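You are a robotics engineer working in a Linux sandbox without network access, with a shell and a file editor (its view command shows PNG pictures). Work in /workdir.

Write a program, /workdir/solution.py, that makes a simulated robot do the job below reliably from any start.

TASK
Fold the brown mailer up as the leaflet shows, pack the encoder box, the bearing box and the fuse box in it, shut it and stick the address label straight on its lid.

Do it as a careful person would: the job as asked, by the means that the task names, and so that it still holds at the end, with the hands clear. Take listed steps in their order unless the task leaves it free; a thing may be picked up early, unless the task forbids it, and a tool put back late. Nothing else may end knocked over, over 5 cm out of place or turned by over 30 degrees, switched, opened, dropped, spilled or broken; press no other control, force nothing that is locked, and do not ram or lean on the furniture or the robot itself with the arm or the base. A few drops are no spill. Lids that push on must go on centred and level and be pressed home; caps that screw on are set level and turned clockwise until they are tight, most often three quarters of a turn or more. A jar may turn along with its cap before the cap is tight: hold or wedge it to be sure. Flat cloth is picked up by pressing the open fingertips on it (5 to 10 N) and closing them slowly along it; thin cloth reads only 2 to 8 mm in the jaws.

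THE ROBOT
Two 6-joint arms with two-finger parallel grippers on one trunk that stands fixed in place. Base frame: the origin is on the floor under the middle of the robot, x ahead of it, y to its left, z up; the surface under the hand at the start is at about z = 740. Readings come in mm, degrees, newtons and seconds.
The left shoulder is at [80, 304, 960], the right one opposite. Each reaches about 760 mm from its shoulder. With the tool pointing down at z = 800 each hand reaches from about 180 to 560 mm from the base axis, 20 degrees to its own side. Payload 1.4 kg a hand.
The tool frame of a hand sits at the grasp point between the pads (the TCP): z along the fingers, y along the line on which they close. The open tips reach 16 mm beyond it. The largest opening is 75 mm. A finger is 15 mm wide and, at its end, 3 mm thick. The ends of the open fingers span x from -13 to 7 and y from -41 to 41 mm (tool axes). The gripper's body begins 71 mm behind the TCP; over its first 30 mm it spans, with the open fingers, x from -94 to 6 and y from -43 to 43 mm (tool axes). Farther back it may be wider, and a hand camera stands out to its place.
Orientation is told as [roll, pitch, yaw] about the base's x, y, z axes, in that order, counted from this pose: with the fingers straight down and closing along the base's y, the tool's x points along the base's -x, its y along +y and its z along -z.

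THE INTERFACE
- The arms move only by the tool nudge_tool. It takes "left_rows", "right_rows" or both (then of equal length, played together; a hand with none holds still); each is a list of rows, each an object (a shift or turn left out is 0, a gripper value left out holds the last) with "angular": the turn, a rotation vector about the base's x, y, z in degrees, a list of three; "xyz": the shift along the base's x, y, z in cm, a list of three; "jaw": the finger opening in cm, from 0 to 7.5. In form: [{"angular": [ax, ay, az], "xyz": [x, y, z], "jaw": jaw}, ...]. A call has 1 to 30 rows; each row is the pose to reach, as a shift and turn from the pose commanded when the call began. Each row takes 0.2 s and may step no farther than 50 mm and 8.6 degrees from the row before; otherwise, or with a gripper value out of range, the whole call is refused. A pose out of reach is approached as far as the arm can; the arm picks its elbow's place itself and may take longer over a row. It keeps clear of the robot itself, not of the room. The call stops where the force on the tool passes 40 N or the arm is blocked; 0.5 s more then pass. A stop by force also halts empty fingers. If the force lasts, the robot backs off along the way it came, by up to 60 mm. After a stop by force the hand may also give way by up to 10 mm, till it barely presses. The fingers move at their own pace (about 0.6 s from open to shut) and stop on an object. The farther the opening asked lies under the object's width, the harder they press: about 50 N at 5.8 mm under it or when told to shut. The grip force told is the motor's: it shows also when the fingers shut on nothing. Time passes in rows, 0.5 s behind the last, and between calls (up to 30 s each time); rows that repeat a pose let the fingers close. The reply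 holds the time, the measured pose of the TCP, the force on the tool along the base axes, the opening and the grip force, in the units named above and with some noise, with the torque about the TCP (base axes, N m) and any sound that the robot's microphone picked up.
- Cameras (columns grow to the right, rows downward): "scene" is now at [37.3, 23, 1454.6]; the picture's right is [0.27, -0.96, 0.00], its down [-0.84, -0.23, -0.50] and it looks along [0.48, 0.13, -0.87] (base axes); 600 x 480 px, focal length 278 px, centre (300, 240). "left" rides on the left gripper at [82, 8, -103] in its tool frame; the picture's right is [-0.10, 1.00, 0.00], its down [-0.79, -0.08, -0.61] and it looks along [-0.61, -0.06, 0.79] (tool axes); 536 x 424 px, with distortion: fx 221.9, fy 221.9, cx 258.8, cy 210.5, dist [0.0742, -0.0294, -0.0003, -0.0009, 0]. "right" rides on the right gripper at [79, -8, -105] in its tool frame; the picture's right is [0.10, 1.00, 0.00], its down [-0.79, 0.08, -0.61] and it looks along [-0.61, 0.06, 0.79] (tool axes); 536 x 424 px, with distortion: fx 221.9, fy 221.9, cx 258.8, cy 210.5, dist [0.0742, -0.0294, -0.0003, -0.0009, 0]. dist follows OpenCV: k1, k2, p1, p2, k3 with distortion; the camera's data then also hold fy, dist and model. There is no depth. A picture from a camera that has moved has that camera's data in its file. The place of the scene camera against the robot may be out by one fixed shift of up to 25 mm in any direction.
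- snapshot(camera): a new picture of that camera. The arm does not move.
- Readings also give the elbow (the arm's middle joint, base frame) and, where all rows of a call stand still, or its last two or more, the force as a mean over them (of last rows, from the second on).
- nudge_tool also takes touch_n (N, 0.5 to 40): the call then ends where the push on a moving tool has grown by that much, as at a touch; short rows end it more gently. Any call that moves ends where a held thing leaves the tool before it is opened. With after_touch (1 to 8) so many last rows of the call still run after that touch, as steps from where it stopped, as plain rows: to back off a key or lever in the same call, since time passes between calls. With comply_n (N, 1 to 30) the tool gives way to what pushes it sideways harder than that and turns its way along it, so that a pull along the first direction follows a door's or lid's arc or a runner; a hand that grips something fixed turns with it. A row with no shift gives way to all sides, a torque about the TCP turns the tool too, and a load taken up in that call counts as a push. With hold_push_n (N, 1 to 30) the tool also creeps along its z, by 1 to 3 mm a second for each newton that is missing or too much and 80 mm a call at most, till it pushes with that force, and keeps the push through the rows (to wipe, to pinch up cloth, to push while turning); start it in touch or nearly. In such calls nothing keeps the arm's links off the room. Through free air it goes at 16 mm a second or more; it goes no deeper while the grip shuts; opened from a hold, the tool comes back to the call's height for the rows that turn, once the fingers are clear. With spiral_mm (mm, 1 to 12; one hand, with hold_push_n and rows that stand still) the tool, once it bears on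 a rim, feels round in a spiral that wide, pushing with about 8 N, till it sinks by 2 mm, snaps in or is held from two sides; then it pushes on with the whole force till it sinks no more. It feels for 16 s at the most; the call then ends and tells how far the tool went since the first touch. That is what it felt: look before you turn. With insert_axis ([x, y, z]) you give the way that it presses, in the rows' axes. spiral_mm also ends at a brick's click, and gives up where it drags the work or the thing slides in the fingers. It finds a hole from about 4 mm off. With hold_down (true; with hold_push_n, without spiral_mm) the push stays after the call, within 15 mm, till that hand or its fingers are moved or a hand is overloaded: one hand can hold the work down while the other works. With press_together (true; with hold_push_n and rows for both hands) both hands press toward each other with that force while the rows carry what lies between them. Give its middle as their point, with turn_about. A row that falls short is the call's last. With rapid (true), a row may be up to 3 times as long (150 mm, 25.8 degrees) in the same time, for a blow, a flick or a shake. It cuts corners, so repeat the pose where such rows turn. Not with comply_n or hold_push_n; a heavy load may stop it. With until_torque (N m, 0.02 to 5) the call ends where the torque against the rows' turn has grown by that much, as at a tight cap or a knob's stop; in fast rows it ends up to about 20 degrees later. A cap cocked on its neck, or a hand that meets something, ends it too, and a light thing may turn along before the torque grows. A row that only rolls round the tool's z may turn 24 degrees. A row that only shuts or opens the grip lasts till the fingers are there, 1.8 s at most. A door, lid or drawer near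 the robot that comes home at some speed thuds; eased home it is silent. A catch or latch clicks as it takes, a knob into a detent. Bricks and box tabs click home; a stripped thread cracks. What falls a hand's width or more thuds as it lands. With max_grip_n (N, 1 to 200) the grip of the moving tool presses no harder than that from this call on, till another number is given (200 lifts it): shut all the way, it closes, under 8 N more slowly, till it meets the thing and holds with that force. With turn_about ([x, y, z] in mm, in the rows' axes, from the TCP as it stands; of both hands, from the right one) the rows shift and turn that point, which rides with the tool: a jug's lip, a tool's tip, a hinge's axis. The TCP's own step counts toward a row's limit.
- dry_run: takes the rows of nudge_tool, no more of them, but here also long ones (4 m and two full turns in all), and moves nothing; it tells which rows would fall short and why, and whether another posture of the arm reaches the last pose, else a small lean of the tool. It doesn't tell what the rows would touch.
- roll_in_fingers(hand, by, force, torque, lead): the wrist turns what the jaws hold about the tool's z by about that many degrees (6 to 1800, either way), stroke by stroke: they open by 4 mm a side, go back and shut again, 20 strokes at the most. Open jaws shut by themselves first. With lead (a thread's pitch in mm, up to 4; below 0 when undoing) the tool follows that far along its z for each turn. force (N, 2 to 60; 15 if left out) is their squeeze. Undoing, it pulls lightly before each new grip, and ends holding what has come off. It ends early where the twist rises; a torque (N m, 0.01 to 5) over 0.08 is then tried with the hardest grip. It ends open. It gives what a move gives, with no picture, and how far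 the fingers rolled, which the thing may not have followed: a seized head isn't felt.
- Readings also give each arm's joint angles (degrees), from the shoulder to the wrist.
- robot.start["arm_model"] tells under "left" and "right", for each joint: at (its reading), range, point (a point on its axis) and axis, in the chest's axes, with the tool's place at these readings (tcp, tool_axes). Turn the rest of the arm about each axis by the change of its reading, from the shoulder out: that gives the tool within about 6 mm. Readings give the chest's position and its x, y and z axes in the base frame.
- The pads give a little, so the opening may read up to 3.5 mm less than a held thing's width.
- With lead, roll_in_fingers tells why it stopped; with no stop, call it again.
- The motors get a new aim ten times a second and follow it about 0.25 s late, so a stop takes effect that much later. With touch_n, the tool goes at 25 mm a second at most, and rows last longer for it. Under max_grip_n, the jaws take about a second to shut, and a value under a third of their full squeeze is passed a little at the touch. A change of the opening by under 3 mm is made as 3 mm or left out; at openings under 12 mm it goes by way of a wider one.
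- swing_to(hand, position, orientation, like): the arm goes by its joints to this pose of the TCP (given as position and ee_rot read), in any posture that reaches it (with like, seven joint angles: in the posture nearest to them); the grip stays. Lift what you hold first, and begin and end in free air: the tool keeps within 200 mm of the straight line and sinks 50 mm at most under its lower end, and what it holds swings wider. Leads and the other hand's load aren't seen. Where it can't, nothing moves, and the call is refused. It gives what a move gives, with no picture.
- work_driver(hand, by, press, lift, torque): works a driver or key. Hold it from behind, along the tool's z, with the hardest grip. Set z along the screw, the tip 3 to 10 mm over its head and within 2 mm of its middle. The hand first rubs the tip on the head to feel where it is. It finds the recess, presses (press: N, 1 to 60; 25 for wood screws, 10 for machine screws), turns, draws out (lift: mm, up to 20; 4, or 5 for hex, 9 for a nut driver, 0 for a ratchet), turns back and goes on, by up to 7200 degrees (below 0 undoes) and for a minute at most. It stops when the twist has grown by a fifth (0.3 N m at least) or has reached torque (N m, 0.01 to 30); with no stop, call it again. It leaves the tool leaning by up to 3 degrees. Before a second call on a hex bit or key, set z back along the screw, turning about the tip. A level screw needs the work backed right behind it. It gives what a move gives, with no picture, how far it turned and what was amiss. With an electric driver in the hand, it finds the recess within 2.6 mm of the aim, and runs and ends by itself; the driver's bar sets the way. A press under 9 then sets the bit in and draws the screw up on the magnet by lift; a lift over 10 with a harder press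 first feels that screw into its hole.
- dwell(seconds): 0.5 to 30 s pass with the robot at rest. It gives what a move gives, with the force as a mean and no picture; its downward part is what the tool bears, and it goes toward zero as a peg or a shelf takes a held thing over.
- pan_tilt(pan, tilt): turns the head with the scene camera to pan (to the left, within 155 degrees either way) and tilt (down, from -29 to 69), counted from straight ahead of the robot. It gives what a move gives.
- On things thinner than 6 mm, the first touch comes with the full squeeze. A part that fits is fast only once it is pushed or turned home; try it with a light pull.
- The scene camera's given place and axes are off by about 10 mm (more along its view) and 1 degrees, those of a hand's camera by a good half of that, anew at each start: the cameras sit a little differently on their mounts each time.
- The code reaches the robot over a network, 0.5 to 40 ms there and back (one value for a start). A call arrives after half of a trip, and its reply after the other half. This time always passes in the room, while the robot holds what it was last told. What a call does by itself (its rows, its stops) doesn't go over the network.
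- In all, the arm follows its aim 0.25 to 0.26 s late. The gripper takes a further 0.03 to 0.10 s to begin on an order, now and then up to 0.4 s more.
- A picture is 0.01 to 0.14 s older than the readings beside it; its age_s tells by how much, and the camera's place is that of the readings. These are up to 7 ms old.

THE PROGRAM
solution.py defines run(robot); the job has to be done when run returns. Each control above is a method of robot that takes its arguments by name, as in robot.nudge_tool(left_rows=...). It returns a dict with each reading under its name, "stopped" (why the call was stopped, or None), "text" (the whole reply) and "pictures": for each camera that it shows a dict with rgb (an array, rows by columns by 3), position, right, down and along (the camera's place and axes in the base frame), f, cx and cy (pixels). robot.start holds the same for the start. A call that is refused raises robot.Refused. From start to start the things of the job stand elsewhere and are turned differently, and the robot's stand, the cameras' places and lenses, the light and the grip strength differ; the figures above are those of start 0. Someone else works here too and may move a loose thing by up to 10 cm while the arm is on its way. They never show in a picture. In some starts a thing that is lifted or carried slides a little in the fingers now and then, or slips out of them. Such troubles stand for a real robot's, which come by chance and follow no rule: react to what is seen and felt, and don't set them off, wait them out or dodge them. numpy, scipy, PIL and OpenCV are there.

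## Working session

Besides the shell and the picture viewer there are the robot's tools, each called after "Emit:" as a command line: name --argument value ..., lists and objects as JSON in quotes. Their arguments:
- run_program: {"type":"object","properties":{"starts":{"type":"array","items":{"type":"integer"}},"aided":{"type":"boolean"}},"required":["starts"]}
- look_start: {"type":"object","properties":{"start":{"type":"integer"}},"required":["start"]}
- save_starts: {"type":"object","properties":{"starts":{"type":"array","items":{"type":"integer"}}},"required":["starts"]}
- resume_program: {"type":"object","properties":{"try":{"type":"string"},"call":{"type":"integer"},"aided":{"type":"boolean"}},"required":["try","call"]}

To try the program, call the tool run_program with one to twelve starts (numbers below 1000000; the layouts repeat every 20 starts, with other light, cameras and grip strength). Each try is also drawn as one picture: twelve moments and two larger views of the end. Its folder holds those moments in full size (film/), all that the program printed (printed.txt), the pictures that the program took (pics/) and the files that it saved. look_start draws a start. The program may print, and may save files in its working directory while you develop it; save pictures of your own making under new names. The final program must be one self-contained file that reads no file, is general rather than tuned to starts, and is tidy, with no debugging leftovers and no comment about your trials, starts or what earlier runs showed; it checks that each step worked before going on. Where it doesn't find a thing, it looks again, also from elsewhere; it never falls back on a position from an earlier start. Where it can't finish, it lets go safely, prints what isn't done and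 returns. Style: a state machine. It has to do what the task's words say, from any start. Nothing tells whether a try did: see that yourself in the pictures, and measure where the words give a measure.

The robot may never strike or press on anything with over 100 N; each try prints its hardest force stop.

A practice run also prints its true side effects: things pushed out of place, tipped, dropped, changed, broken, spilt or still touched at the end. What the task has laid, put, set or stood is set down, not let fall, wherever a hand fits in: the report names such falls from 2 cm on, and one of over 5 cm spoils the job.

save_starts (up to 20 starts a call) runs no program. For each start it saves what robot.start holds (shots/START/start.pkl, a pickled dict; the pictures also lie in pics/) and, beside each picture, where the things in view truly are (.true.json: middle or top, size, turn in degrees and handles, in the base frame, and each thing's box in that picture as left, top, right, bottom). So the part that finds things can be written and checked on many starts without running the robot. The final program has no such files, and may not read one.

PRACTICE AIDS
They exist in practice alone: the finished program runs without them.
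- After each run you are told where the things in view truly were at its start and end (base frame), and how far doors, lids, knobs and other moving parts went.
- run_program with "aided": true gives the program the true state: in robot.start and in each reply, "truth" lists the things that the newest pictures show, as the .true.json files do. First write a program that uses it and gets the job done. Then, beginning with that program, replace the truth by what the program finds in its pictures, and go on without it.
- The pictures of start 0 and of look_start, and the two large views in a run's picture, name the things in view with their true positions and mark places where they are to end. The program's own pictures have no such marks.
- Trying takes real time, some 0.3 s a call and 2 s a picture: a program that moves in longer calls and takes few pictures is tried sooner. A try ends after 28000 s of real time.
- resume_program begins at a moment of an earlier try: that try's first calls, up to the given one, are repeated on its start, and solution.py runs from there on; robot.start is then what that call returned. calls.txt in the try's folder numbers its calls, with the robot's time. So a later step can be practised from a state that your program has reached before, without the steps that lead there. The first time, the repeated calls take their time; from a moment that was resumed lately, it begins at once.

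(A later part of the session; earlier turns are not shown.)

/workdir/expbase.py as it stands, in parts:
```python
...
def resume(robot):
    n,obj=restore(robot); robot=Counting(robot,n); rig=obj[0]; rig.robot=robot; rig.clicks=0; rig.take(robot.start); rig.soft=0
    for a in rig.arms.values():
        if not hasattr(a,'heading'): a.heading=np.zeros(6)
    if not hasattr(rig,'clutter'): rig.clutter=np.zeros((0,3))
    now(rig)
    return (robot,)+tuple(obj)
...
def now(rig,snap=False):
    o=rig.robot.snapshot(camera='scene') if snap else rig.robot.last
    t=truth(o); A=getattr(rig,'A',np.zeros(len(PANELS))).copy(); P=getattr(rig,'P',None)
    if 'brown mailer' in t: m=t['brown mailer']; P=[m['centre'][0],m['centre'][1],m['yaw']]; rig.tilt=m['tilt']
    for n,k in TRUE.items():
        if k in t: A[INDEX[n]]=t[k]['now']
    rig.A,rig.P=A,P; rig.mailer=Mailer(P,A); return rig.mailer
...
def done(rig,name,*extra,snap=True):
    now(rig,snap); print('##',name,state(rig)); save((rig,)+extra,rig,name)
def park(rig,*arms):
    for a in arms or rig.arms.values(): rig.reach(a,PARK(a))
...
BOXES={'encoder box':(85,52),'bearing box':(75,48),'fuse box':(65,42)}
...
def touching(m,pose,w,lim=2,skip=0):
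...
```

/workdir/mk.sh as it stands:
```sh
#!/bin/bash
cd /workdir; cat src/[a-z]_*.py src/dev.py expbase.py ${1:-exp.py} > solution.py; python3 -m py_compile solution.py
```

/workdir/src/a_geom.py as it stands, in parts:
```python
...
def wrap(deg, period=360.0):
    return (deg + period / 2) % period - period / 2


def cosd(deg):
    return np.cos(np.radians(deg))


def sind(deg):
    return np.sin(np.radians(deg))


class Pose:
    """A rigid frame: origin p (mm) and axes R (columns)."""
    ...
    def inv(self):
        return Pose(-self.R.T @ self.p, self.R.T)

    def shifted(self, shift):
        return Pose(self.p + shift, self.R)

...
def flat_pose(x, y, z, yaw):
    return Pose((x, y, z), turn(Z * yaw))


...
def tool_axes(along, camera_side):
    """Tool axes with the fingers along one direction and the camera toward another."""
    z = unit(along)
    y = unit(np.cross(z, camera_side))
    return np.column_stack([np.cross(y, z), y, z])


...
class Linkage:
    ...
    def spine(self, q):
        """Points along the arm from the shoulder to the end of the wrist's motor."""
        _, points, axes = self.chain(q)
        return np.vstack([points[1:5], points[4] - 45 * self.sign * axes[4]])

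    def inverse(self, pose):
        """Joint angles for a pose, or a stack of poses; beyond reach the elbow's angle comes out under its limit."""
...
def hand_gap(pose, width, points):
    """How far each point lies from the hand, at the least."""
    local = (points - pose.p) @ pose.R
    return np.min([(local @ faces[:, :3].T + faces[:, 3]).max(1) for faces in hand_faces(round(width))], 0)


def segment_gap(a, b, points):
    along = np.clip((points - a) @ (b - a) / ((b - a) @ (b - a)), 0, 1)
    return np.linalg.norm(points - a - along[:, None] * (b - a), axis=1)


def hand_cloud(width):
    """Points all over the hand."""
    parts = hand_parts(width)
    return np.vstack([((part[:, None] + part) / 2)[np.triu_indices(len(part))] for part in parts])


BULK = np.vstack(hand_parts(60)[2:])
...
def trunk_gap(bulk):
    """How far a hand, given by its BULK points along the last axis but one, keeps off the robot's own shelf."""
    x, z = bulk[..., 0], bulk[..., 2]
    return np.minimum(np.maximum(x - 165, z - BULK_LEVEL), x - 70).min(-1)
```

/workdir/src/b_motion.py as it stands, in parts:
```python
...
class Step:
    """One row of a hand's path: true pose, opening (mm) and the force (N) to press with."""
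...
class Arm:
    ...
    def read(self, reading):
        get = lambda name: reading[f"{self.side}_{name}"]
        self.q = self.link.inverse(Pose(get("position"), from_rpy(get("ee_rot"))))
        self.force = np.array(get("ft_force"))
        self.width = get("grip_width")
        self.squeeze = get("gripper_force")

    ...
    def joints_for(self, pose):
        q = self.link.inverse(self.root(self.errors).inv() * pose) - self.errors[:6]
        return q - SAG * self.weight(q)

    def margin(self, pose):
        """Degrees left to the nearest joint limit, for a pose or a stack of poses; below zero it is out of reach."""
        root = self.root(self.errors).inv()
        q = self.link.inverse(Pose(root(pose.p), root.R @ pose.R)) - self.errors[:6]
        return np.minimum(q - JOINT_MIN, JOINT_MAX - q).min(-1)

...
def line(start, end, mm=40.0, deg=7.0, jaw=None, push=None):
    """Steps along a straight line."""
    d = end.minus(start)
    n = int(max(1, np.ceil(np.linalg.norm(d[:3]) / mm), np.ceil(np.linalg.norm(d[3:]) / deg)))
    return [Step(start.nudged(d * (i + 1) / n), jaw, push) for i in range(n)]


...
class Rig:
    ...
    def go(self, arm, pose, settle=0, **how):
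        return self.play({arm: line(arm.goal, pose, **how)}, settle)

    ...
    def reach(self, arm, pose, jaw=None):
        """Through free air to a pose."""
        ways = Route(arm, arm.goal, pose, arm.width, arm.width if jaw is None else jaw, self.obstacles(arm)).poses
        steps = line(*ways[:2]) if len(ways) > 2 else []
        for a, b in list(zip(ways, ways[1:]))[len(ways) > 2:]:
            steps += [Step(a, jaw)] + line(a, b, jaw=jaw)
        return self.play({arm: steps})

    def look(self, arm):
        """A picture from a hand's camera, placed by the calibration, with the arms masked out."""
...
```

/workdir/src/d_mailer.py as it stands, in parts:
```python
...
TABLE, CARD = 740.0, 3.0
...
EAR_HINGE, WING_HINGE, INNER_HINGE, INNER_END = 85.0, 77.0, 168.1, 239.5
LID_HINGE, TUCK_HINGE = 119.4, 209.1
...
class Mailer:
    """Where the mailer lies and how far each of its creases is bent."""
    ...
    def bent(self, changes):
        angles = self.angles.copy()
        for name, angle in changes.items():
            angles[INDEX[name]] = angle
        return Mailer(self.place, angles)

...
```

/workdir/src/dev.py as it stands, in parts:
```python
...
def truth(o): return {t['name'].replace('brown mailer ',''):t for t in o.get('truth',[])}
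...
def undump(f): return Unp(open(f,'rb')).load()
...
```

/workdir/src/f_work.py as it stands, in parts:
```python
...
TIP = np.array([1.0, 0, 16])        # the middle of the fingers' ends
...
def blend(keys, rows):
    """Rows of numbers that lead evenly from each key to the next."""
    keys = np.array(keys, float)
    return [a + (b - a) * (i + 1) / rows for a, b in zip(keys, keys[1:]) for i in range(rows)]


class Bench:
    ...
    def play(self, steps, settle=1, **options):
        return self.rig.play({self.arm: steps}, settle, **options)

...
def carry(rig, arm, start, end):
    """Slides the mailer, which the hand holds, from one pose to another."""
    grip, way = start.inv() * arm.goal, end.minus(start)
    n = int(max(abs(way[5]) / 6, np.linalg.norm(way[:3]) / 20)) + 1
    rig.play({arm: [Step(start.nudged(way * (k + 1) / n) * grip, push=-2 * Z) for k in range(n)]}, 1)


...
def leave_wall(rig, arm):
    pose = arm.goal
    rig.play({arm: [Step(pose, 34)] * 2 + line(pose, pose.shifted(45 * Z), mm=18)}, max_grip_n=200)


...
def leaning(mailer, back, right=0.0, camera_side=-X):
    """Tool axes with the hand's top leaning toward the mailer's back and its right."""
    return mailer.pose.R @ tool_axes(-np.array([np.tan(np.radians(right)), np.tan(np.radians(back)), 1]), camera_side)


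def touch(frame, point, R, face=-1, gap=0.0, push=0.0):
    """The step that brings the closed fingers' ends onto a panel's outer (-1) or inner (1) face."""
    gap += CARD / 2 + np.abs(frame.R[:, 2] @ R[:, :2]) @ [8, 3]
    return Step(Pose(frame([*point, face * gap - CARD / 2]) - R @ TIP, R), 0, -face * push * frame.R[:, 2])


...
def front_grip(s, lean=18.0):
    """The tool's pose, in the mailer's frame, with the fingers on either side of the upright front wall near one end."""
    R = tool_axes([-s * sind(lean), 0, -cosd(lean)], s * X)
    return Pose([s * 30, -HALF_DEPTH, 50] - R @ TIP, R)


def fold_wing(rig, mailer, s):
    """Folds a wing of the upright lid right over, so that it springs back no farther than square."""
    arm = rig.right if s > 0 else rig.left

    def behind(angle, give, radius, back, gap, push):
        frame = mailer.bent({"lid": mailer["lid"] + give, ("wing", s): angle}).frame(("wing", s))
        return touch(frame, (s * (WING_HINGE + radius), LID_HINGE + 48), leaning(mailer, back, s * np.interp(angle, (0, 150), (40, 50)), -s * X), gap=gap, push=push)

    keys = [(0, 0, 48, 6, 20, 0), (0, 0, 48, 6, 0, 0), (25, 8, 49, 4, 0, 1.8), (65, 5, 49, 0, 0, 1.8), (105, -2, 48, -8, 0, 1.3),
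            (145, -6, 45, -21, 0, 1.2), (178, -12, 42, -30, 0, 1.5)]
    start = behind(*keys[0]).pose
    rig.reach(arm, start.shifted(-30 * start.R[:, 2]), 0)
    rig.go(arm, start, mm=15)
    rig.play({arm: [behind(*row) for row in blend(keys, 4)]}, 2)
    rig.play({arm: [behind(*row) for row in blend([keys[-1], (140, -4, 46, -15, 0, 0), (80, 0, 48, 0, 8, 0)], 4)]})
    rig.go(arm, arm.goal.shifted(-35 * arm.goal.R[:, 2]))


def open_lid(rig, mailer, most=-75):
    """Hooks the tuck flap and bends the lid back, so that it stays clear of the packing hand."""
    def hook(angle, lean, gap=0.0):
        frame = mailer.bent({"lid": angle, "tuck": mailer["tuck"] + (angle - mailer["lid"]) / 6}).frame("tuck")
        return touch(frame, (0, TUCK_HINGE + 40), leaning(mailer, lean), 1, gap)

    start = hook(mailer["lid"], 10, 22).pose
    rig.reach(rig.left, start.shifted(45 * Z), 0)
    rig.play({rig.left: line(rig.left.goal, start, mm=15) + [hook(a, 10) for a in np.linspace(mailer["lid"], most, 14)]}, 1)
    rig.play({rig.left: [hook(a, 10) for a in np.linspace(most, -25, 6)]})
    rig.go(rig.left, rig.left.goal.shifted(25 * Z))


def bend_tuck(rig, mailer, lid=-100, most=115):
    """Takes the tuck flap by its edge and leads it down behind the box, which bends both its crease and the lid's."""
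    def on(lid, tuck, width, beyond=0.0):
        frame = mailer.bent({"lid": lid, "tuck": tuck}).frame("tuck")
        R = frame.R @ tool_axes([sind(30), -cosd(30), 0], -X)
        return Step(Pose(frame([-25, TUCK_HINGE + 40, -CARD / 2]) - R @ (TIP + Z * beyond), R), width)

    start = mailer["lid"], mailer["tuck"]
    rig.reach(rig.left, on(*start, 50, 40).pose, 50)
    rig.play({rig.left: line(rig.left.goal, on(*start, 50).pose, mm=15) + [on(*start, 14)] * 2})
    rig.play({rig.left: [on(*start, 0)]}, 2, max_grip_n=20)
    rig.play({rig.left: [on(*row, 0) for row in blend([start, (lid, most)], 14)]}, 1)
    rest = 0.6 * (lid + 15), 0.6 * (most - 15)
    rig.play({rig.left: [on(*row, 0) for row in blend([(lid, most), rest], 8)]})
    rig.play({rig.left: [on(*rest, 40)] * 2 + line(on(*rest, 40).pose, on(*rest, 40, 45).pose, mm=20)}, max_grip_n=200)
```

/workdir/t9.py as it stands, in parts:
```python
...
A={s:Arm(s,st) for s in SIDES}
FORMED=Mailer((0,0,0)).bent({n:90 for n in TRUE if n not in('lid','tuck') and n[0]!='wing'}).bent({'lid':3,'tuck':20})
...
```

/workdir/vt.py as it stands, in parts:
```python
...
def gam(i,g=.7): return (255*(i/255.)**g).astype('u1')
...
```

Emit:
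resume_program --try "130_start4" --call 270 --aided true

```text
start 4: the program ran to its end; ended at 513 s after 2 calls; force stops 0; side effects: parcel front is still touched; parcel flap is still touched; picture: runs/131_start4/film.png
truly, at the start (base frame, mm): brown mailer middle [381.0, 39.0, 741.0], turned -94.0 degrees; encoder box middle [578.0, 373.0, 748.0], turned 28.0 degrees; brown mailer inside top [385.0, 39.0, 743.0], turned -94.0 degrees; bearing box middle [576.0, 457.0, 748.0], turned 180.0 degrees; fuse box middle [517.0, 258.0, 748.0], turned -120.0 degrees; address label middle [377.0, -287.0, 815.0], turned -67.0 degrees; label feeder middle [420.0, -268.0, 777.0], turned -67.0 degrees; brown mailer right inner wall middle [368.0, -165.0, 741.0], turned to -0.0 degrees (shut 90.0, open 0.0); brown mailer right wall top middle [371.0, -126.0, 741.0], turned to -0.0 degrees (shut 90.0, open 0.0); brown mailer right outer wall middle [373.0, -86.0, 741.0], turned to -0.0 degrees (shut 90.0, open 0.0); brown mailer right front ear middle [293.0, -61.0, 741.0], turned to -0.0 degrees (shut 90.0, open 0.0); brown mailer right back ear middle [456.0, -71.0, 741.0], turned to 0.0 degrees (shut 90.0, open 0.0); brown mailer left inner wall middle [394.0, 242.0, 741.0], turned to -0.0 degrees (shut 90.0, open 0.0); brown mailer right lid wing middle [537.0, -74.0, 741.0], turned to 0.0 degrees (shut 90.0, open 0.0)
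truly, at the end (base frame, mm): brown mailer middle [377.0, 39.0, 743.0], turned -45.0 degrees; encoder box middle [578.0, 373.0, 748.0], turned 28.0 degrees; brown mailer inside top [380.0, 42.0, 745.0], turned -45.0 degrees; fuse box middle [293.0, 559.0, 748.0], turned -154.0 degrees; address label middle [377.0, -287.0, 815.0], turned -67.0 degrees; brown mailer front wall middle [344.0, 6.0, 781.0], turned to 87.5 degrees (shut 90.0, open 0.0); brown mailer right front ear middle [418.0, -40.0, 780.0], turned to 89.4 degrees (shut 90.0, open 0.0); brown mailer right wall top middle [439.0, -20.0, 816.0], turned to 88.3 degrees (shut 90.0, open 0.0); brown mailer right outer wall middle [440.0, -23.0, 780.0], turned to 89.6 degrees (shut 90.0, open 0.0); brown mailer tuck flap middle [399.0, 60.0, 929.0], turned to 39.7 degrees (shut 90.0, open 0.0); brown mailer right lid wing middle [448.0, 2.0, 858.0], turned to 91.5 degrees (shut 90.0, open 0.0); brown mailer back wall middle [411.0, 73.0, 778.0], turned to 88.5 degrees (shut 90.0, open 0.0); brown mailer lid middle [413.0, 75.0, 859.0], turned to 3.1 degrees (shut 90.0, open 0.0); brown mailer left lid wing middle [341.0, 111.0, 858.0], turned to 91.1 degrees (shut 90.0, open 0.0); brown mailer left wall top middle [319.0, 101.0, 816.0], turned to 87.8 degrees (shut 90.0, open 0.0); brown mailer left inner wall middle [321.0, 98.0, 781.0], turned to 91.6 degrees (shut 90.0, open 0.0)
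truly, parts that move: brown mailer right inner wall turns from 90 (shut) to 0 (open) degrees: -0 at the start, -0 to 91.7 on the way, 91.2 at the end; brown mailer right wall top turns from 90 (shut) to 0 (open) degrees: -0 at the start, -0 to 88.3 on the way, 88.3 at the end; brown mailer right outer wall turns from 90 (shut) to 0 (open) degrees: -0 at the start, -0 to 89.6 on the way, 89.6 at the end; brown mailer right front ear turns from 90 (shut) to 0 (open) degrees: -0 at the start, -0 to 89.4 on the way, 89.4 at the end; brown mailer right back ear turns from 90 (shut) to 0 (open) degrees: 0 at the start, 0 to 0 on the way, 0 at the end; brown mailer left inner wall turns from 90 (shut) to 0 (open) degrees: -0 at the start, -0 to 91.6 on the way, 91.6 at the end; brown mailer right lid wing turns from 90 (shut) to 0 (open) degrees: 0 at the start, 0 to 172 on the way, 91.5 at the end; brown mailer back wall turns from 90 (shut) to 0 (open) degrees: 91 at the start, 87.2 to 91 on the way, 88.5 at the end
restored /workdir/runs/130_start4/ck_270_t3.pkl 0.4
[271] main: r[ 31.5 -45.6  56.4] e[3.2 6.2 8.4] w3 M[378.  40. -47.] t3 Lid=2 |l  |r f+:F-5@[3,5,0]
call cut short: stopped in row 24 (left hand): the arm was blocked (arm near the other arm); the commanded pose is now the measured one []
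[272] reach: l[-55.8  39.2 221.4] e[0. 0. 0.] w50 M[377.  39. -45.] t2 T=40 |l  |r 
aborted
```

```bash
cd /workdir; cat > ck.py <<'E'
from vt import *
def load(run,name):
    f=glob.glob(f'/workdir/runs/{run}_*/ck_*_{name}.pkl')[0]; rig=undump(f)[4][0]; return rig
E
python3 - <<'E'
from ck import *
rig=load(130,'t3'); R=rig.right
print(R.q,R.link.inverse(R.command),R.joints_for(R.goal))
ims=[gam(cv2.imread(f)[...,::-1]) for f in sorted(glob.glob('runs/131_start4/film/*'))[-1:]]; print(ims[0].shape)
E
```

```text
[ 43.4  34.6  94.8  43.9  72.4 -88.8] [ 43.2  36.7  94.3  45.6  70.9 -91.7] [ 43.8  35.3  95.4  44.3  71.8 -90.8]
(400, 640, 3)
```

View /workdir/runs/131_start4/film.png

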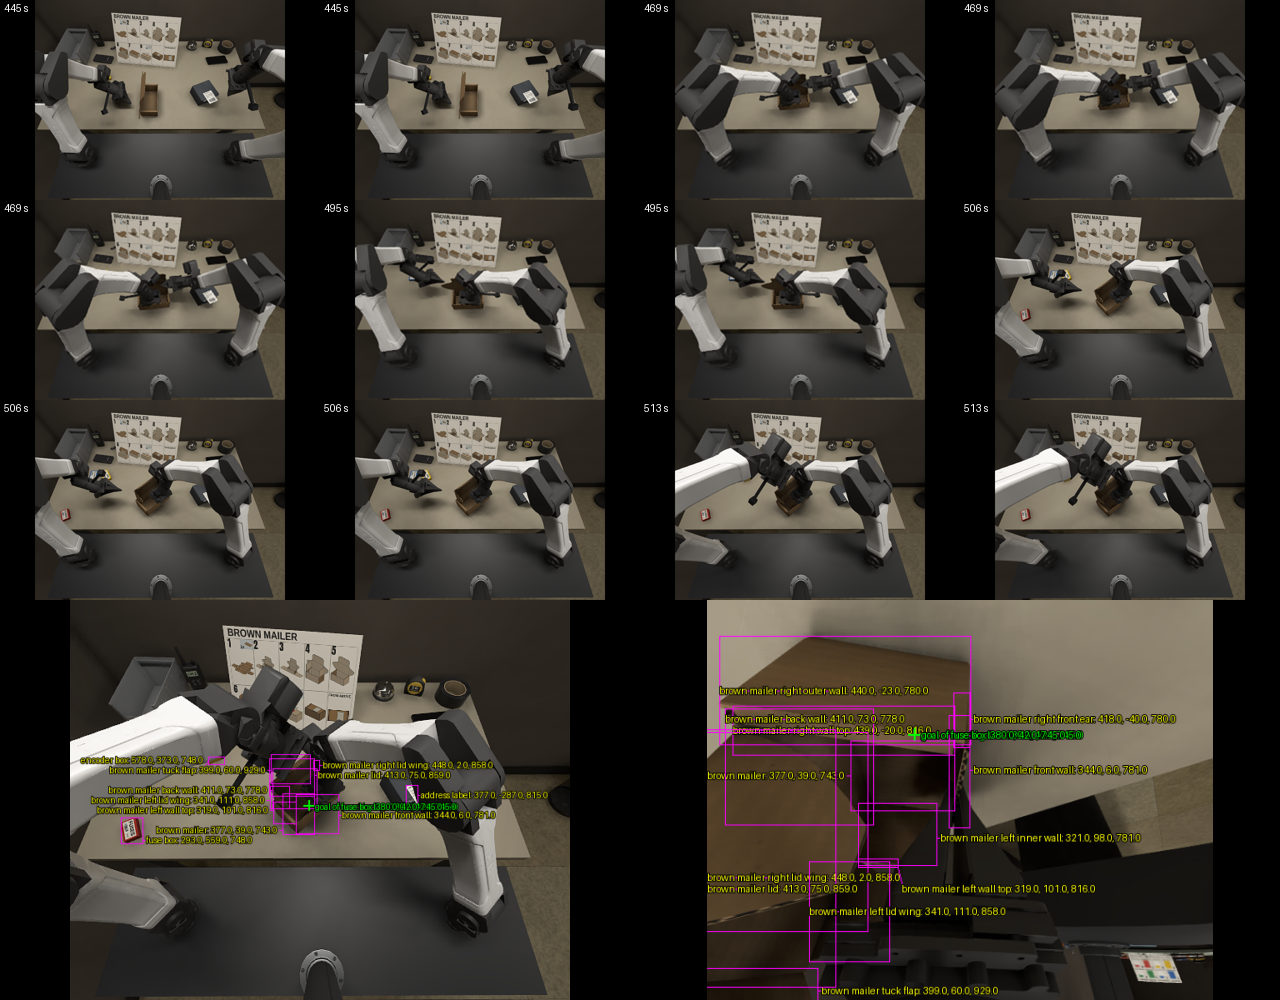

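```bash
cd /workdir; python3 - <<'E'
s=open('src/f_work.py').read()
a=s.index('def fold_wing'); b=s.index('def open_lid'); c=s.index('def bend_tuck')
s=s[:a]+'''def fold_wing(rig, mailer, s, lid_too=False):
    """Folds a wing of the upright lid right over, so that it springs back no farther than square.

    Pushing on from there bends the lid back."""
    arm = rig.right if s > 0 else rig.left

    def behind(angle, give, radius, back, out, gap, push):
        frame = mailer.bent({"lid": mailer["lid"] + give, ("wing", s): angle}).frame(("wing", s))
        return touch(frame, (s * (WING_HINGE + radius), LID_HINGE + 48), leaning(mailer, back, s * out, -s * X), gap=gap, push=push)

    over = [(0, 0, 48, 6, 40, 20, 0), (0, 0, 48, 6, 40, 0, 0), (25, 8, 49, 4, 42, 0, 1.8), (65, 5, 49, 0, 44, 0, 1.8),
            (105, -2, 48, -8, 47, 0, 1.3), (145, -6, 45, -21, 50, 0, 1.2), (176, -12, 42, -30, 50, 0, 1.5)]
    back = [(140, -4, 46, -15, 49, 0, 0), (80, 0, 48, 0, 45, 8, 0)]
    if lid_too:
        over += [(174, -40, 42, -20, 44, 0, 2.5), (174, -75, 42, -10, 36, 0, 2.5)]
        back = [(150, -42, 46, -10, 44, 0, 0), (80, -34, 48, 0, 45, 8, 0)]
    start = behind(*over[0]).pose
    rig.reach(arm, start.shifted(-30 * start.R[:, 2]), 0)
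    rig.go(arm, start, mm=15)
    rig.play({arm: [behind(*row) for row in blend(over, 4)]}, 2)
    rig.play({arm: [behind(*row) for row in blend(over[-1:] + back, 4)]})
    rig.go(arm, arm.goal.shifted(-35 * arm.goal.R[:, 2]))


'''+s[c:]
open('src/f_work.py','w').write(s)
E
cat > exp.py <<'E'
def main(robot):
    robot,rig,*_=resume(robot); L,R=rig.left,rig.right
    TOUCH.append(1); m=now(rig)
    fold_wing(rig,now(rig),-1,True); park(rig,L); done(rig,'w2'); m=now(rig)
    carry(rig,R,m.pose,flat_pose(370,40,743,-45)); done(rig,'t3')
    bend_tuck(rig,now(rig),most=125); done(rig,'bent')
    leave_wall(rig,R); park(rig); done(rig,'open')
E
./mk.sh
```

```text
(no output)
```

Emit:
resume_program --try "130_start4" --call 262 --aided true

```text
start 4: the program ran to its end; ended at 517 s after 12 calls; force stops 0; side effects: parcel front is still touched; picture: runs/132_start4/film.png
truly, at the start (base frame, mm): brown mailer middle [381.0, 39.0, 741.0], turned -94.0 degrees; encoder box middle [578.0, 373.0, 748.0], turned 28.0 degrees; brown mailer inside top [385.0, 39.0, 743.0], turned -94.0 degrees; bearing box middle [576.0, 457.0, 748.0], turned 180.0 degrees; fuse box middle [517.0, 258.0, 748.0], turned -120.0 degrees; address label middle [377.0, -287.0, 815.0], turned -67.0 degrees; label feeder middle [420.0, -268.0, 777.0], turned -67.0 degrees; brown mailer right inner wall middle [368.0, -165.0, 741.0], turned to -0.0 degrees (shut 90.0, open 0.0); brown mailer right wall top middle [371.0, -126.0, 741.0], turned to -0.0 degrees (shut 90.0, open 0.0); brown mailer right outer wall middle [373.0, -86.0, 741.0], turned to -0.0 degrees (shut 90.0, open 0.0); brown mailer right front ear middle [293.0, -61.0, 741.0], turned to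 -0.0 degrees (shut 90.0, open 0.0); brown mailer right back ear middle [456.0, -71.0, 741.0], turned to 0.0 degrees (shut 90.0, open 0.0); brown mailer left inner wall middle [394.0, 242.0, 741.0], turned to -0.0 degrees (shut 90.0, open 0.0); brown mailer right lid wing middle [537.0, -74.0, 741.0], turned to 0.0 degrees (shut 90.0, open 0.0)
truly, at the end (base frame, mm): brown mailer middle [359.0, 35.0, 742.0], turned -44.0 degrees; encoder box middle [578.0, 373.0, 748.0], turned 28.0 degrees; brown mailer inside top [362.0, 38.0, 743.0], turned -44.0 degrees; fuse box middle [293.0, 559.0, 748.0], turned -154.0 degrees; address label middle [377.0, -287.0, 815.0], turned -67.0 degrees; brown mailer tuck flap middle [404.0, 82.0, 935.0], turned to 19.4 degrees (shut 90.0, open 0.0); brown mailer front wall middle [328.0, 2.0, 778.0], turned to 90.6 degrees (shut 90.0, open 0.0); brown mailer right wall top middle [421.0, -24.0, 815.0], turned to 88.4 degrees (shut 90.0, open 0.0); brown mailer right outer wall middle [423.0, -26.0, 778.0], turned to 89.6 degrees (shut 90.0, open 0.0); brown mailer right lid wing middle [437.0, 5.0, 863.0], turned to 91.6 degrees (shut 90.0, open 0.0); brown mailer back wall middle [392.0, 69.0, 778.0], turned to 89.3 degrees (shut 90.0, open 0.0); brown mailer lid middle [400.0, 77.0, 858.0], turned to -12.8 degrees (shut 90.0, open 0.0); brown mailer left lid wing middle [329.0, 109.0, 863.0], turned to 97.9 degrees (shut 90.0, open 0.0); brown mailer left inner wall middle [301.0, 92.0, 779.0], turned to 91.7 degrees (shut 90.0, open 0.0); brown mailer left wall top middle [298.0, 94.0, 815.0], turned to 87.8 degrees (shut 90.0, open 0.0); brown mailer left outer wall middle [296.0, 96.0, 778.0], turned to 89.6 degrees (shut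 90.0, open 0.0)
truly, parts that move: brown mailer right inner wall turns from 90 (shut) to 0 (open) degrees: -0 at the start, -0 to 91.7 on the way, 91 at the end; brown mailer right wall top turns from 90 (shut) to 0 (open) degrees: -0 at the start, -0 to 88.4 on the way, 88.4 at the end; brown mailer right outer wall turns from 90 (shut) to 0 (open) degrees: -0 at the start, -0 to 89.6 on the way, 89.6 at the end; brown mailer right front ear turns from 90 (shut) to 0 (open) degrees: -0 at the start, -0 to -0 on the way, -0 at the end; brown mailer right back ear turns from 90 (shut) to 0 (open) degrees: 0 at the start, 0 to 0 on the way, 0 at the end; brown mailer left inner wall turns from 90 (shut) to 0 (open) degrees: -0 at the start, -0 to 92.5 on the way, 91.7 at the end; brown mailer right lid wing turns from 90 (shut) to 0 (open) degrees: 0 at the start, 0 to 172 on the way, 91.6 at the end; brown mailer back wall turns from 90 (shut) to 0 (open) degrees: 91 at the start, 82.2 to 91 on the way, 89.3 at the end
restored /workdir/runs/130_start4/ck_262_t2.pkl 0.2
[264] fold_wing: l[-126.7   72.2  118.3] e[-1.6 -0.2 -1.7] w0 M[379.  73. -88.]  |l  |r 
[266] fold_wing: l[-36.5  75.3 106.2] e[ 4.3 -6.1 10.9] w0 M[387.  72. -91.] t2 F=88 B=82 Lid=-32 Lw=172 |l f-:Lid-1@[-22,-8,3] f-:Lw-2@[-9,-1,14] f+:Lid2@[-9,-3,18] f+:Lw-1@[-5,0,16] |r 
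[267] fold_wing: l[-105.7   27.5  132.6] e[-1.3  1.2 -3.1] w0 M[386.  71. -90.] t1 F=88 B=89 Lw=98 |l  |r 
[268] fold_wing: l[-129.9   28.2  162.2] e[-0.9  2.7  1.8] w0 M[386.  71. -90.] t1 Lid=-13 |l  |r 
## w2 M[386.  71. -90.] F=89 B=89 Lid=-13 T=19 Lo=90 Lt=88 Li=92 Lfe=89 Lbe=89 Lw=98 Ro=90 Rt=88 Ri=91 Rfe=89 Rbe=89 Rw=92
== checkpoint w2: call 270 t=509.9
[271] carry: r[ 31.8 -47.   50.5] e[-3.4 -4.1  0.5] w3 M[360.  36. -44.] F=91 |l  |r f-:F-1@[7,-1,3] f+:F1@[-24,-1,3]
## t3 M[360.  36. -44.] F=91 B=89 Lid=-13 T=19 Lo=90 Lt=88 Li=92 Lfe=89 Lbe=89 Lw=98 Ro=90 Rt=88 Ri=91 Rfe=89 Rbe=89 Rw=92
== checkpoint t3: call 272 t=512.3
call cut short: None ['left hand out of reach, approached as far as the arm can: row 3 (row 3: the arm would meet the other arm; short by 8.0 mm and 0.0 degrees)']
[274] bend_tuck: l[-28.6  66.  202.5] e[0. 0. 0.] w50 M[359.  35. -44.]  |l  |r body:Rw2@[11,-46,-89]
aborted
```

```bash
cd /workdir; cat > t11.py <<'E'
from t9 import *
from ck import load
def arms_gap(a,pa,wa,b,pb,wb):
    g=[]
    for (x,px,wx,y,py,wy) in ((a,pa,wa,b,pb,wb),(b,pb,wb,a,pa,wa)):
        c=py(hand_cloud(wy)); sp=x.link.spine(x.link.inverse(px))
        g+= [hand_gap(px,wx,c).min(), min(segment_gap(p,q,c).min() for p,q in zip(sp,sp[1:]))-36]
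    s1=a.link.spine(a.link.inverse(pa)); s2=b.link.spine(b.link.inverse(pb)); pts=np.vstack([np.linspace(p,q,8) for p,q in zip(s2,s2[1:])])
    g.append(min(segment_gap(p,q,pts).min() for p,q in zip(s1,s1[1:]))-72)
    return np.array(g)
if __name__=='__main__':
  L,R=A['left'],A['right']
  def on(m,lid,tuck,u,lean,beyond=0):
    frame=m.bent({'lid':lid,'tuck':tuck}).frame('tuck'); Rr=frame.R@tool_axes([sind(lean),-cosd(lean),0],-X)
    return Pose(frame([u,TUCK_HINGE+40,-1.5])-Rr@(TIP+Z*beyond),Rr)
  m=Mailer((360,36,-44),FORMED.angles); print('ref',arms_gap(L,on(m,-13,19,-25,30,8),50,R,m.pose*front_grip(1),3))
  for place in ((370,40,-45),(380,70,-65),(380,70,-88)):
    m=Mailer(place,FORMED.angles).bent({('wing',1):92,('wing',-1):92}); H=m.pose*front_grip(1)
    for u,lean in ((-45,40),(-52,50),(-52,60)):
        ps=[on(m,3,19,u,lean,35)]+[on(m,l,t,u,lean) for l,t in blend([(3,19),(3,19),(-100,125),(-51,66)],4)]
        print(place,u,lean,'gap',np.min([arms_gap(L,p,50 if i<5 else 3,R,H,3) for i,p in enumerate(ps)],0),'margin',np.round([L.margin(p) for p in ps])[[0,4,6,8,12]],'trunk',round(min(trunk_gap(p(BULK)) for p in ps)),'|',touching(m.bent({'lid':-100,'tuck':125}),ps[8],3))
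E
python3 t11.py
```

```text
ref [ 20.6 116.9  21.8  22.5  88.9]
(370, 40, -45) -45 40 gap [13.3 89.1 13.4 29.1 81.5] margin [48. 47. 43. 34. 46.] trunk 85 | f-:T-0@[7,0,-5] f-:Lw-9@[-1,-11,-33] f+:T0@[1,0,-12] f+:Lw-6@[3,7,-28]
(370, 40, -45) -52 50 gap [ 20.9 115.   21.6  57.  117.5] margin [34. 35. 31. 23. 35.] trunk 65 | f-:T-0@[2,0,-4] f-:Lw-8@[-14,-11,-26] f+:T0@[6,0,-1] f+:Lw-8@[-6,8,-20]
(370, 40, -45) -52 60 gap [ 22.  136.6  23.2  65.1 144.6] margin [23. 24. 22. 16. 25.] trunk 53 | f-:T-0@[-1,0,-4] f-:Lw-7@[-16,-7,-21] f+:T0@[7,0,1] f+:Lw-8@[-13,8,-18]
(380, 70, -65) -45 40 gap [13.3 90.8 13.4 17.2 84.9] margin [46. 45. 49. 43. 57.] trunk 110 | f-:T0@[7,0,-5] f-:Lw-9@[-1,-11,-33] f+:T-0@[7,0,2] f+:Lw-6@[3,7,-28]
(380, 70, -65) -52 50 gap [ 20.9 118.5  21.6  43.  120.4] margin [36. 36. 41. 36. 49.] trunk 108 | f-:T0@[2,0,-4] f-:Lw-8@[-14,-11,-26] f+:T-0@[6,0,-1] f+:Lw-8@[-6,8,-20]
(380, 70, -65) -52 60 gap [ 22.  138.2  23.2  50.7 148.3] margin [28. 28. 35. 32. 42.] trunk 100 | f-:T0@[7,0,1] f-:Lw-7@[-16,-7,-21] f+:T-0@[3,0,-1] f+:Lw-8@[-13,8,-18]
(380, 70, -88) -45 40 gap [13.3 90.8 13.4  7.5 80.2] margin [49. 52. 48. 47. 48.] trunk 154 | f-:T-0@[-8,0,1] f-:Lw-9@[-1,-11,-33] f+:T-0@[-1,0,-13] f+:Lw-6@[3,7,-28]
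(380, 70, -88) -52 50 gap [ 20.9 118.5  21.6  26.5 113.5] margin [42. 45. 44. 43. 42.] trunk 147 | f-:T-0@[-15,0,8] f-:Lw-8@[-14,-11,-26] f+:T-0@[-10,0,-7] f+:Lw-8@[-6,8,-20]
(380, 70, -88) -52 60 gap [ 22.  138.2  23.2  36.  136.7] margin [30. 33. 32. 32. 31.] trunk 151 | f-:T-0@[-16,0,11] f-:Lw-7@[-16,-7,-21] f+:T-0@[-14,0,-4] f+:Lw-8@[-13,8,-18]
```

```bash
cd /workdir; python3 - <<'E'
s=open('src/f_work.py').read()
a=s.index('def fold_wing')
s=s[:a]+'''def fold_wing(rig, mailer, s):
    """Folds a wing of the upright lid right over, so that it springs back no farther than square."""
    arm = rig.right if s > 0 else rig.left

    def behind(angle, give, radius, back, out, gap, push):
        frame = mailer.bent({"lid": mailer["lid"] + give, ("wing", s): angle}).frame(("wing", s))
        return touch(frame, (s * (WING_HINGE + radius), LID_HINGE + 48), leaning(mailer, back, s * out, -s * X), gap=gap, push=push)

    over = [(0, 0, 48, 6, 40, 20, 0), (0, 0, 48, 6, 40, 0, 0), (25, 8, 49, 4, 42, 0, 1.8), (65, 5, 49, 0, 44, 0, 1.8),
            (105, -2, 48, -8, 47, 0, 1.3), (145, -6, 45, -21, 50, 0, 1.2), (176, -14, 42, -28, 50, 0, 1.7)]
    back = [(140, -4, 46, -15, 49, 0, 0), (80, 0, 48, 0, 45, 8, 0)]
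    start = behind(*over[0]).pose
    rig.reach(arm, start.shifted(-30 * start.R[:, 2]), 0)
    rig.go(arm, start, mm=15)
    rig.play({arm: [behind(*row) for row in blend(over, 4)]}, 15)
    rig.play({arm: [behind(*row) for row in blend(over[-1:] + back, 4)]})
    rig.go(arm, arm.goal.shifted(-35 * arm.goal.R[:, 2]))


def open_lid(rig, mailer, most=-80):
    """Hooks the tuck flap from the side and bends the lid back."""
    def hook(angle, gap=0.0, push=0.0):
        frame = mailer.bent({"lid": angle, "tuck": mailer["tuck"] + max(angle - mailer["lid"], -25) / 5}).frame("tuck")
        R = leaning(mailer, np.interp(angle, (-60, 0), (0, -12)), np.interp(angle, (-60, 0), (-25, -42)))
        return touch(frame, (-40, TUCK_HINGE + 32), R, 1, gap, push)

    start = hook(mailer["lid"], 20).pose
    rig.reach(rig.left, start.shifted(-50 * start.R[:, 2]), 0)
    rig.play({rig.left: line(rig.left.goal, start, mm=15) + [hook(a, push=1) for a in np.linspace(mailer["lid"], most, 14)]}, 1)
    rig.play({rig.left: [hook(a) for a in np.linspace(most, -30, 6)]})
    rig.go(rig.left, rig.left.goal.shifted(40 * Z))


def bend_tuck(rig, mailer, lid=-108, most=122):
    """Takes the tuck flap by its edge and leads it down behind the box, which bends both its crease and the lid's."""
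    def on(lid, tuck, width, beyond=0.0):
        frame = mailer.bent({"lid": lid, "tuck": tuck}).frame("tuck")
        R = frame.R @ tool_axes([sind(20), -cosd(20), 0], -X)
        return Step(Pose(frame([-10, TUCK_HINGE + 40, -CARD / 2]) - R @ (TIP + Z * beyond), R), width)

    start = mailer["lid"], mailer["tuck"]
    rig.reach(rig.left, on(*start, 50, 45).pose, 50)
    rig.play({rig.left: line(rig.left.goal, on(*start, 50).pose, mm=15) + [on(*start, 14)] * 2})
    rig.play({rig.left: [on(*start, 0)]}, 2, max_grip_n=20)
    rig.play({rig.left: [on(*row, 0) for row in blend([start, (lid, most)], 14)]}, 1)
    rest = 0.6 * (lid + 15), 0.6 * (most - 15)
    rig.play({rig.left: [on(*row, 0) for row in blend([(lid, most), rest], 8)]})
    rig.play({rig.left: [on(*rest, 40)] * 2 + line(on(*rest, 40).pose, on(*rest, 40, 45).pose, mm=20)}, max_grip_n=200)
'''
open('src/f_work.py','w').write(s)
E
cat > exp.py <<'E'
def main(robot):
    robot,rig,*_=resume(robot); L,R=rig.left,rig.right
    TOUCH.append(1); m=now(rig)
    fold_wing(rig,now(rig),-1); park(rig,L); done(rig,'w2'); m=now(rig)
    carry(rig,R,m.pose,flat_pose(370,50,743,-50)); done(rig,'t3')
    open_lid(rig,now(rig)); done(rig,'back')
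    bend_tuck(rig,now(rig)); done(rig,'bent')
    leave_wall(rig,R); park(rig); done(rig,'open')
E
./mk.sh
```

```text
(no output)
```

Emit:
resume_program --try "132_start4" --call 262 --aided true

```text
start 4: the program ran to its end; ended at 523 s after 15 calls; force stops 0; side effects: parcel front is still touched; picture: runs/133_start4/film.png
truly, at the start (base frame, mm): brown mailer middle [381.0, 39.0, 741.0], turned -94.0 degrees; encoder box middle [578.0, 373.0, 748.0], turned 28.0 degrees; brown mailer inside top [385.0, 39.0, 743.0], turned -94.0 degrees; bearing box middle [576.0, 457.0, 748.0], turned 180.0 degrees; fuse box middle [517.0, 258.0, 748.0], turned -120.0 degrees; address label middle [377.0, -287.0, 815.0], turned -67.0 degrees; label feeder middle [420.0, -268.0, 777.0], turned -67.0 degrees; brown mailer right inner wall middle [368.0, -165.0, 741.0], turned to -0.0 degrees (shut 90.0, open 0.0); brown mailer right wall top middle [371.0, -126.0, 741.0], turned to -0.0 degrees (shut 90.0, open 0.0); brown mailer right outer wall middle [373.0, -86.0, 741.0], turned to -0.0 degrees (shut 90.0, open 0.0); brown mailer right front ear middle [293.0, -61.0, 741.0], turned to -0.0 degrees (shut 90.0, open 0.0); brown mailer right back ear middle [456.0, -71.0, 741.0], turned to 0.0 degrees (shut 90.0, open 0.0); brown mailer left inner wall middle [394.0, 242.0, 741.0], turned to -0.0 degrees (shut 90.0, open 0.0); brown mailer right lid wing middle [537.0, -74.0, 741.0], turned to 0.0 degrees (shut 90.0, open 0.0)
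truly, at the end (base frame, mm): brown mailer middle [377.0, 51.0, 742.0], turned -50.0 degrees; encoder box middle [578.0, 373.0, 748.0], turned 28.0 degrees; brown mailer inside top [380.0, 53.0, 743.0], turned -50.0 degrees; bearing box middle [576.0, 457.0, 748.0], turned 180.0 degrees; fuse box middle [293.0, 559.0, 748.0], turned -154.0 degrees; brown mailer front wall middle [341.0, 20.0, 778.0], turned to 89.1 degrees (shut 90.0, open 0.0); brown mailer right wall top middle [432.0, -15.0, 815.0], turned to 88.6 degrees (shut 90.0, open 0.0); brown mailer right inner wall middle [429.0, -12.0, 779.0], turned to 90.9 degrees (shut 90.0, open 0.0); brown mailer right outer wall middle [434.0, -17.0, 778.0], turned to 89.6 degrees (shut 90.0, open 0.0); brown mailer tuck flap middle [466.0, 125.0, 915.0], turned to 15.3 degrees (shut 90.0, open 0.0); brown mailer right back ear middle [452.0, 3.0, 777.0], turned to 89.4 degrees (shut 90.0, open 0.0); brown mailer back wall middle [413.0, 81.0, 778.0], turned to 88.8 degrees (shut 90.0, open 0.0); brown mailer right lid wing middle [468.0, 27.0, 865.0], turned to 91.5 degrees (shut 90.0, open 0.0); brown mailer left lid wing middle [372.0, 141.0, 865.0], turned to 98.8 degrees (shut 90.0, open 0.0); brown mailer left wall top middle [322.0, 116.0, 815.0], turned to 88.2 degrees (shut 90.0, open 0.0); brown mailer left inner wall middle [325.0, 113.0, 779.0], turned to 91.2 degrees (shut 90.0, open 0.0)
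truly, parts that move: brown mailer right inner wall turns from 90 (shut) to 0 (open) degrees: -0 at the start, -0 to 91.7 on the way, 90.9 at the end; brown mailer right wall top turns from 90 (shut) to 0 (open) degrees: -0 at the start, -0 to 88.6 on the way, 88.6 at the end; brown mailer right outer wall turns from 90 (shut) to 0 (open) degrees: -0 at the start, -0 to 89.6 on the way, 89.6 at the end; brown mailer right front ear turns from 90 (shut) to 0 (open) degrees: -0 at the start, -0 to -0 on the way, -0 at the end; brown mailer right back ear turns from 90 (shut) to 0 (open) degrees: 0 at the start, 0 to 89.4 on the way, 89.4 at the end; brown mailer left inner wall turns from 90 (shut) to 0 (open) degrees: -0 at the start, -0 to 92.5 on the way, 91.2 at the end; brown mailer right lid wing turns from 90 (shut) to 0 (open) degrees: 0 at the start, 0 to 91.7 on the way, 91.5 at the end; brown mailer front wall turns from 90 (shut) to 0 (open) degrees: 89.9 at the start, 87.5 to 89.9 on the way, 89.1 at the end
restored /workdir/runs/130_start4/ck_262_t2.pkl 0.2
[264] fold_wing: l[-126.3   71.5  118.2] e[-1.2 -0.8 -1.9] w0 M[379.  73. -88.]  |l  |r 
[266] fold_wing: l[-37.   44.9 120.9] e[ 0.3 -1.4  0.4] w0 M[381.  72. -89.] Lid=-2 Lw=172 |l f-:Lid-7@[-27,-6,-13] f-:Lw-7@[-26,-6,-12] f+:Lid0@[-31,-1,-4] f+:Lw-2@[-4,1,15] |r 
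[267] fold_wing: l[-101.6    3.3  118.5] e[-0.   4.   0.2] w0 M[381.  72. -89.] Lw=99 |l  |r 
[268] fold_wing: l[-128.8    5.9  145.3] e[-2.3  6.9  2.5] w0 M[381.  72. -89.] Lid=2 |l  |r 
## w2 M[381.  72. -89.] F=89 B=89 Lid=2 T=19 Lo=90 Lt=87 Li=92 Lfe=89 Lbe=89 Lw=99 Ro=90 Rt=88 Ri=92 Rfe=89 Rbe=89 Rw=92
== checkpoint w2: call 270 t=510.8
[271] carry: r[ 32.3 -46.2  55.4] e[4.  4.3 5.4] w3 M[378.  48. -53.] t3 F=88 |l  |r f+:F-3@[2,3,-1]
## t3 M[378.  48. -53.] t3 F=88 B=89 Lid=2 T=19 Lo=90 Lt=88 Li=92 Lfe=89 Lbe=89 Lw=99 Ro=90 Rt=88 Ri=91 Rfe=89 Rbe=89 Rw=92
== checkpoint t3: call 272 t=513.0
[274] open_lid: l[-34.8 158.4 101.1] e[-2.8 -3.3 -1.8] w0 M[379.  52. -51.] t1 B=86 Lid=-73 T=9 |l f-:T-0@[5,1,17] f+:T-1@[5,1,17] |r 
[275] open_lid: l[-31.7  95.4 183.1] e[ 0.2 -3.3  2.6] w0 M[377.  51. -50.] F=89 B=89 Lid=-37 T=15 |l  |r 
[276] open_lid: l[-27.6 100.7 226.3] e[3.8 1.6 5.6] w0 M[377.  51. -50.]  |l  |r 
## back M[377.  51. -50.] F=89 B=89 Lid=-37 T=15 Lo=90 Lt=88 Li=91 Lfe=89 Lbe=89 Lw=99 Ro=90 Rt=89 Ri=91 Rfe=89 Rbe=89 Rw=92
== checkpoint back: call 277 t=523.2
OUT OF REACH reach left -8.4 [465.9 164.7 975. ] [  9.3  51.3  33.9  96.4  58.9 -34.3]
aborted
```

```bash
cd /workdir; sed -i 's/tool_axes(\[sind(20), -cosd(20), 0\], -X)/tool_axes([sind(35), -cosd(35), 0], -X)/; s/Pose(frame(\[-10, TUCK_HINGE + 40/Pose(frame([0, TUCK_HINGE + 40/; s/blend(\[start, (lid, most)\], 14)\]}, 1)/blend([start, (lid, most)], 14)]}, 1)\n    rig.take(rig.robot.dwell(seconds=10))/' src/f_work.py
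cat > exp.py <<'E'
def main(robot):
    robot,rig,*_=resume(robot); L,R=rig.left,rig.right
    TOUCH.append(1); m=now(rig)
    bend_tuck(rig,now(rig)); done(rig,'bent')
    leave_wall(rig,R); park(rig); done(rig,'open')
E
./mk.sh
```

```text
(no output)
```

Emit:
resume_program --try "133_start4" --call 277 --aided true

```text
start 4: the program ran to its end; ended at 557 s after 12 calls; force stops 0; side effects: none; picture: runs/134_start4/film.png
truly, at the start (base frame, mm): brown mailer middle [381.0, 39.0, 741.0], turned -94.0 degrees; encoder box middle [578.0, 373.0, 748.0], turned 28.0 degrees; brown mailer inside top [385.0, 39.0, 743.0], turned -94.0 degrees; bearing box middle [576.0, 457.0, 748.0], turned 180.0 degrees; fuse box middle [517.0, 258.0, 748.0], turned -120.0 degrees; address label middle [377.0, -287.0, 815.0], turned -67.0 degrees; label feeder middle [420.0, -268.0, 777.0], turned -67.0 degrees; brown mailer right inner wall middle [368.0, -165.0, 741.0], turned to -0.0 degrees (shut 90.0, open 0.0); brown mailer right wall top middle [371.0, -126.0, 741.0], turned to -0.0 degrees (shut 90.0, open 0.0); brown mailer right outer wall middle [373.0, -86.0, 741.0], turned to -0.0 degrees (shut 90.0, open 0.0); brown mailer right front ear middle [293.0, -61.0, 741.0], turned to -0.0 degrees (shut 90.0, open 0.0); brown mailer right back ear middle [456.0, -71.0, 741.0], turned to 0.0 degrees (shut 90.0, open 0.0); brown mailer left inner wall middle [394.0, 242.0, 741.0], turned to -0.0 degrees (shut 90.0, open 0.0); brown mailer right lid wing middle [537.0, -74.0, 741.0], turned to 0.0 degrees (shut 90.0, open 0.0)
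truly, at the end (base frame, mm): brown mailer middle [377.0, 50.0, 741.0], turned -50.0 degrees; encoder box middle [578.0, 373.0, 748.0], turned 28.0 degrees; brown mailer inside top [380.0, 53.0, 743.0], turned -50.0 degrees; bearing box middle [576.0, 457.0, 748.0], turned 180.0 degrees; fuse box middle [293.0, 559.0, 748.0], turned -154.0 degrees; address label middle [377.0, -287.0, 815.0], turned -67.0 degrees; label feeder middle [420.0, -268.0, 777.0], turned -67.0 degrees; brown mailer left lid wing middle [384.0, 151.0, 860.0], turned to 98.7 degrees (shut 90.0, open 0.0); brown mailer left wall top middle [322.0, 115.0, 815.0], turned to 88.3 degrees (shut 90.0, open 0.0); brown mailer tuck flap middle [468.0, 127.0, 896.0], turned to 64.3 degrees (shut 90.0, open 0.0); brown mailer left outer wall middle [320.0, 118.0, 778.0], turned to 89.6 degrees (shut 90.0, open 0.0); brown mailer lid middle [442.0, 105.0, 839.0], turned to -56.2 degrees (shut 90.0, open 0.0); brown mailer back wall middle [413.0, 80.0, 778.0], turned to 88.9 degrees (shut 90.0, open 0.0); brown mailer right lid wing middle [480.0, 37.0, 860.0], turned to 91.4 degrees (shut 90.0, open 0.0); brown mailer right front ear middle [411.0, -32.0, 777.0], turned to 89.4 degrees (shut 90.0, open 0.0); brown mailer front wall middle [341.0, 20.0, 778.0], turned to 89.3 degrees (shut 90.0, open 0.0)
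truly, parts that move: brown mailer right inner wall turns from 90 (shut) to 0 (open) degrees: -0 at the start, -0 to 91.7 on the way, 90.8 at the end; brown mailer right wall top turns from 90 (shut) to 0 (open) degrees: -0 at the start, -0 to 88.6 on the way, 88.6 at the end; brown mailer right outer wall turns from 90 (shut) to 0 (open) degrees: -0 at the start, -0 to 89.6 on the way, 89.6 at the end; brown mailer right front ear turns from 90 (shut) to 0 (open) degrees: -0 at the start, -0 to 89.4 on the way, 89.4 at the end; brown mailer right back ear turns from 90 (shut) to 0 (open) degrees: 0 at the start, 0 to 89.4 on the way, 89.4 at the end; brown mailer left inner wall turns from 90 (shut) to 0 (open) degrees: -0 at the start, -0 to 92.5 on the way, 91.1 at the end; brown mailer right lid wing turns from 90 (shut) to 0 (open) degrees: 0 at the start, 0 to 91.7 on the way, 91.4 at the end; brown mailer front wall turns from 90 (shut) to 0 (open) degrees: 89.9 at the start, 87.5 to 89.9 on the way, 89.3 at the end
restored /workdir/runs/133_start4/ck_277_back.pkl 1.0
[279] bend_tuck: l[ -0.3 119.  180.3] e[-0.3  0.2  1.5] w14 M[377.  51. -50.]  |l  |r 
[280] bend_tuck: l[  0.6 120.  178. ] e[ 0.5  1.  -0.8] w2 M[377.  51. -50.] Lid=-40 T=18 |l f-:T1@[9,1,-20] f+:T-2@[-21,1,1] |r 
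[281] bend_tuck: l[  1.2 127.8  92.2] e[ 1.7  3.2 11.2] w3 M[377.  50. -50.] Lid=-102 T=114 |l f-:T-1@[0,-1,16] f+:T0@[6,0,-18] |r 
[283] bend_tuck: l[  0.2 118.7 159.4] e[ 0.8 -0.2 -0.7] w2 M[377.  50. -50.] Lid=-57 T=65 |l f-:T-0@[6,0,17] f+:T-1@[8,0,-20] |r 
[284] bend_tuck: l[-27.2 114.  194.7] e[-0.6 -0.3 -1.8] w40 M[377.  50. -50.]  |l  |r 
## bent M[377.  50. -50.] F=89 B=89 Lid=-56 T=64 Lo=90 Lt=88 Li=91 Lfe=89 Lbe=89 Lw=99 Ro=90 Rt=89 Ri=91 Rfe=89 Rbe=89 Rw=91
== checkpoint bent: call 285 t=547.4
[286] leave_wall: r[ 28.8 -50.4  94.6] e[ 1.3  2.3 -0.4] w34 M[377.  50. -50.]  |l  |r 
## open M[377.  50. -50.] F=89 B=89 Lid=-56 T=64 Lo=90 Lt=88 Li=91 Lfe=89 Lbe=89 Lw=99 Ro=90 Rt=89 Ri=91 Rfe=89 Rbe=89 Rw=91
== checkpoint open: call 289 t=557.1
```

```bash
cd /workdir; cat > exp.py <<'E'
def boxes(rig):
    t=truth(rig.robot.last); M=now(rig).pose
    return ' '.join(f"{k[:3]}{M.inv()(v['centre'])} y{wrap(v['yaw']-M.yaw,180):.0f} t{v['tilt']}" for k,v in t.items() if k in BOXES)
def pack(rig,name,level,low):
    L=rig.left; t=truth(rig.robot.snapshot(camera='scene'))[name]; w=BOXES[name][1]
    az=np.degrees(np.arctan2(*(np.array(t['centre'])-L.link.root)[1::-1])); B=flat_pose(*t['centre'][:2],740,az+wrap(t['yaw']-az,180))
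    for lean in range(0,41,3):
        R=tool_axes([sind(lean),0,-cosd(lean)],-X); G=Pose(np.array([0,0,6])-R@TIP,R); P=B*G
        if min(L.margin(P),L.margin(P.shifted(Z*50)))>4: break
    print(name,'lean',lean)
    rig.reach(L,P.shifted(Z*50),75); rig.go(L,P,settle=1,mm=15)
    rig.play({L:[Step(P,w+6)]*2}); rig.play({L:[Step(P,0)]},3,max_grip_n=15); print('picked',L.width,L.squeeze)
    f0=L.force; rig.go(L,P.shifted(Z*130),mm=25)
    m=now(rig); T=m.pose*Pose([0,0,level])*G
    rig.go(L,T.shifted(Z*(110-level)),mm=30,settle=1); rig.look(L)
    rig.go(L,T.shifted(Z*(low+15)),mm=12,settle=1); print(boxes(rig))
    for k in (10,5,0): rig.go(L,T.shifted(Z*(low+k)),mm=5,settle=2); print(boxes(rig),L.force)
    P=L.goal; rig.play({L:[Step(P,L.width+6)]*2+line(P,P.shifted(Z*(90-level)),mm=12)},max_grip_n=200); rig.look(L); print(boxes(rig))
def main(robot):
    robot,rig,*_=resume(robot); L,R=rig.left,rig.right
    TOUCH.append(1); m=now(rig)
    pack(rig,'encoder box',0,5); pack(rig,'bearing box',16,-1); pack(rig,'fuse box',32,-1)
    park(rig,L); done(rig,'packed')
E
./mk.sh
```

```text
(no output)
```

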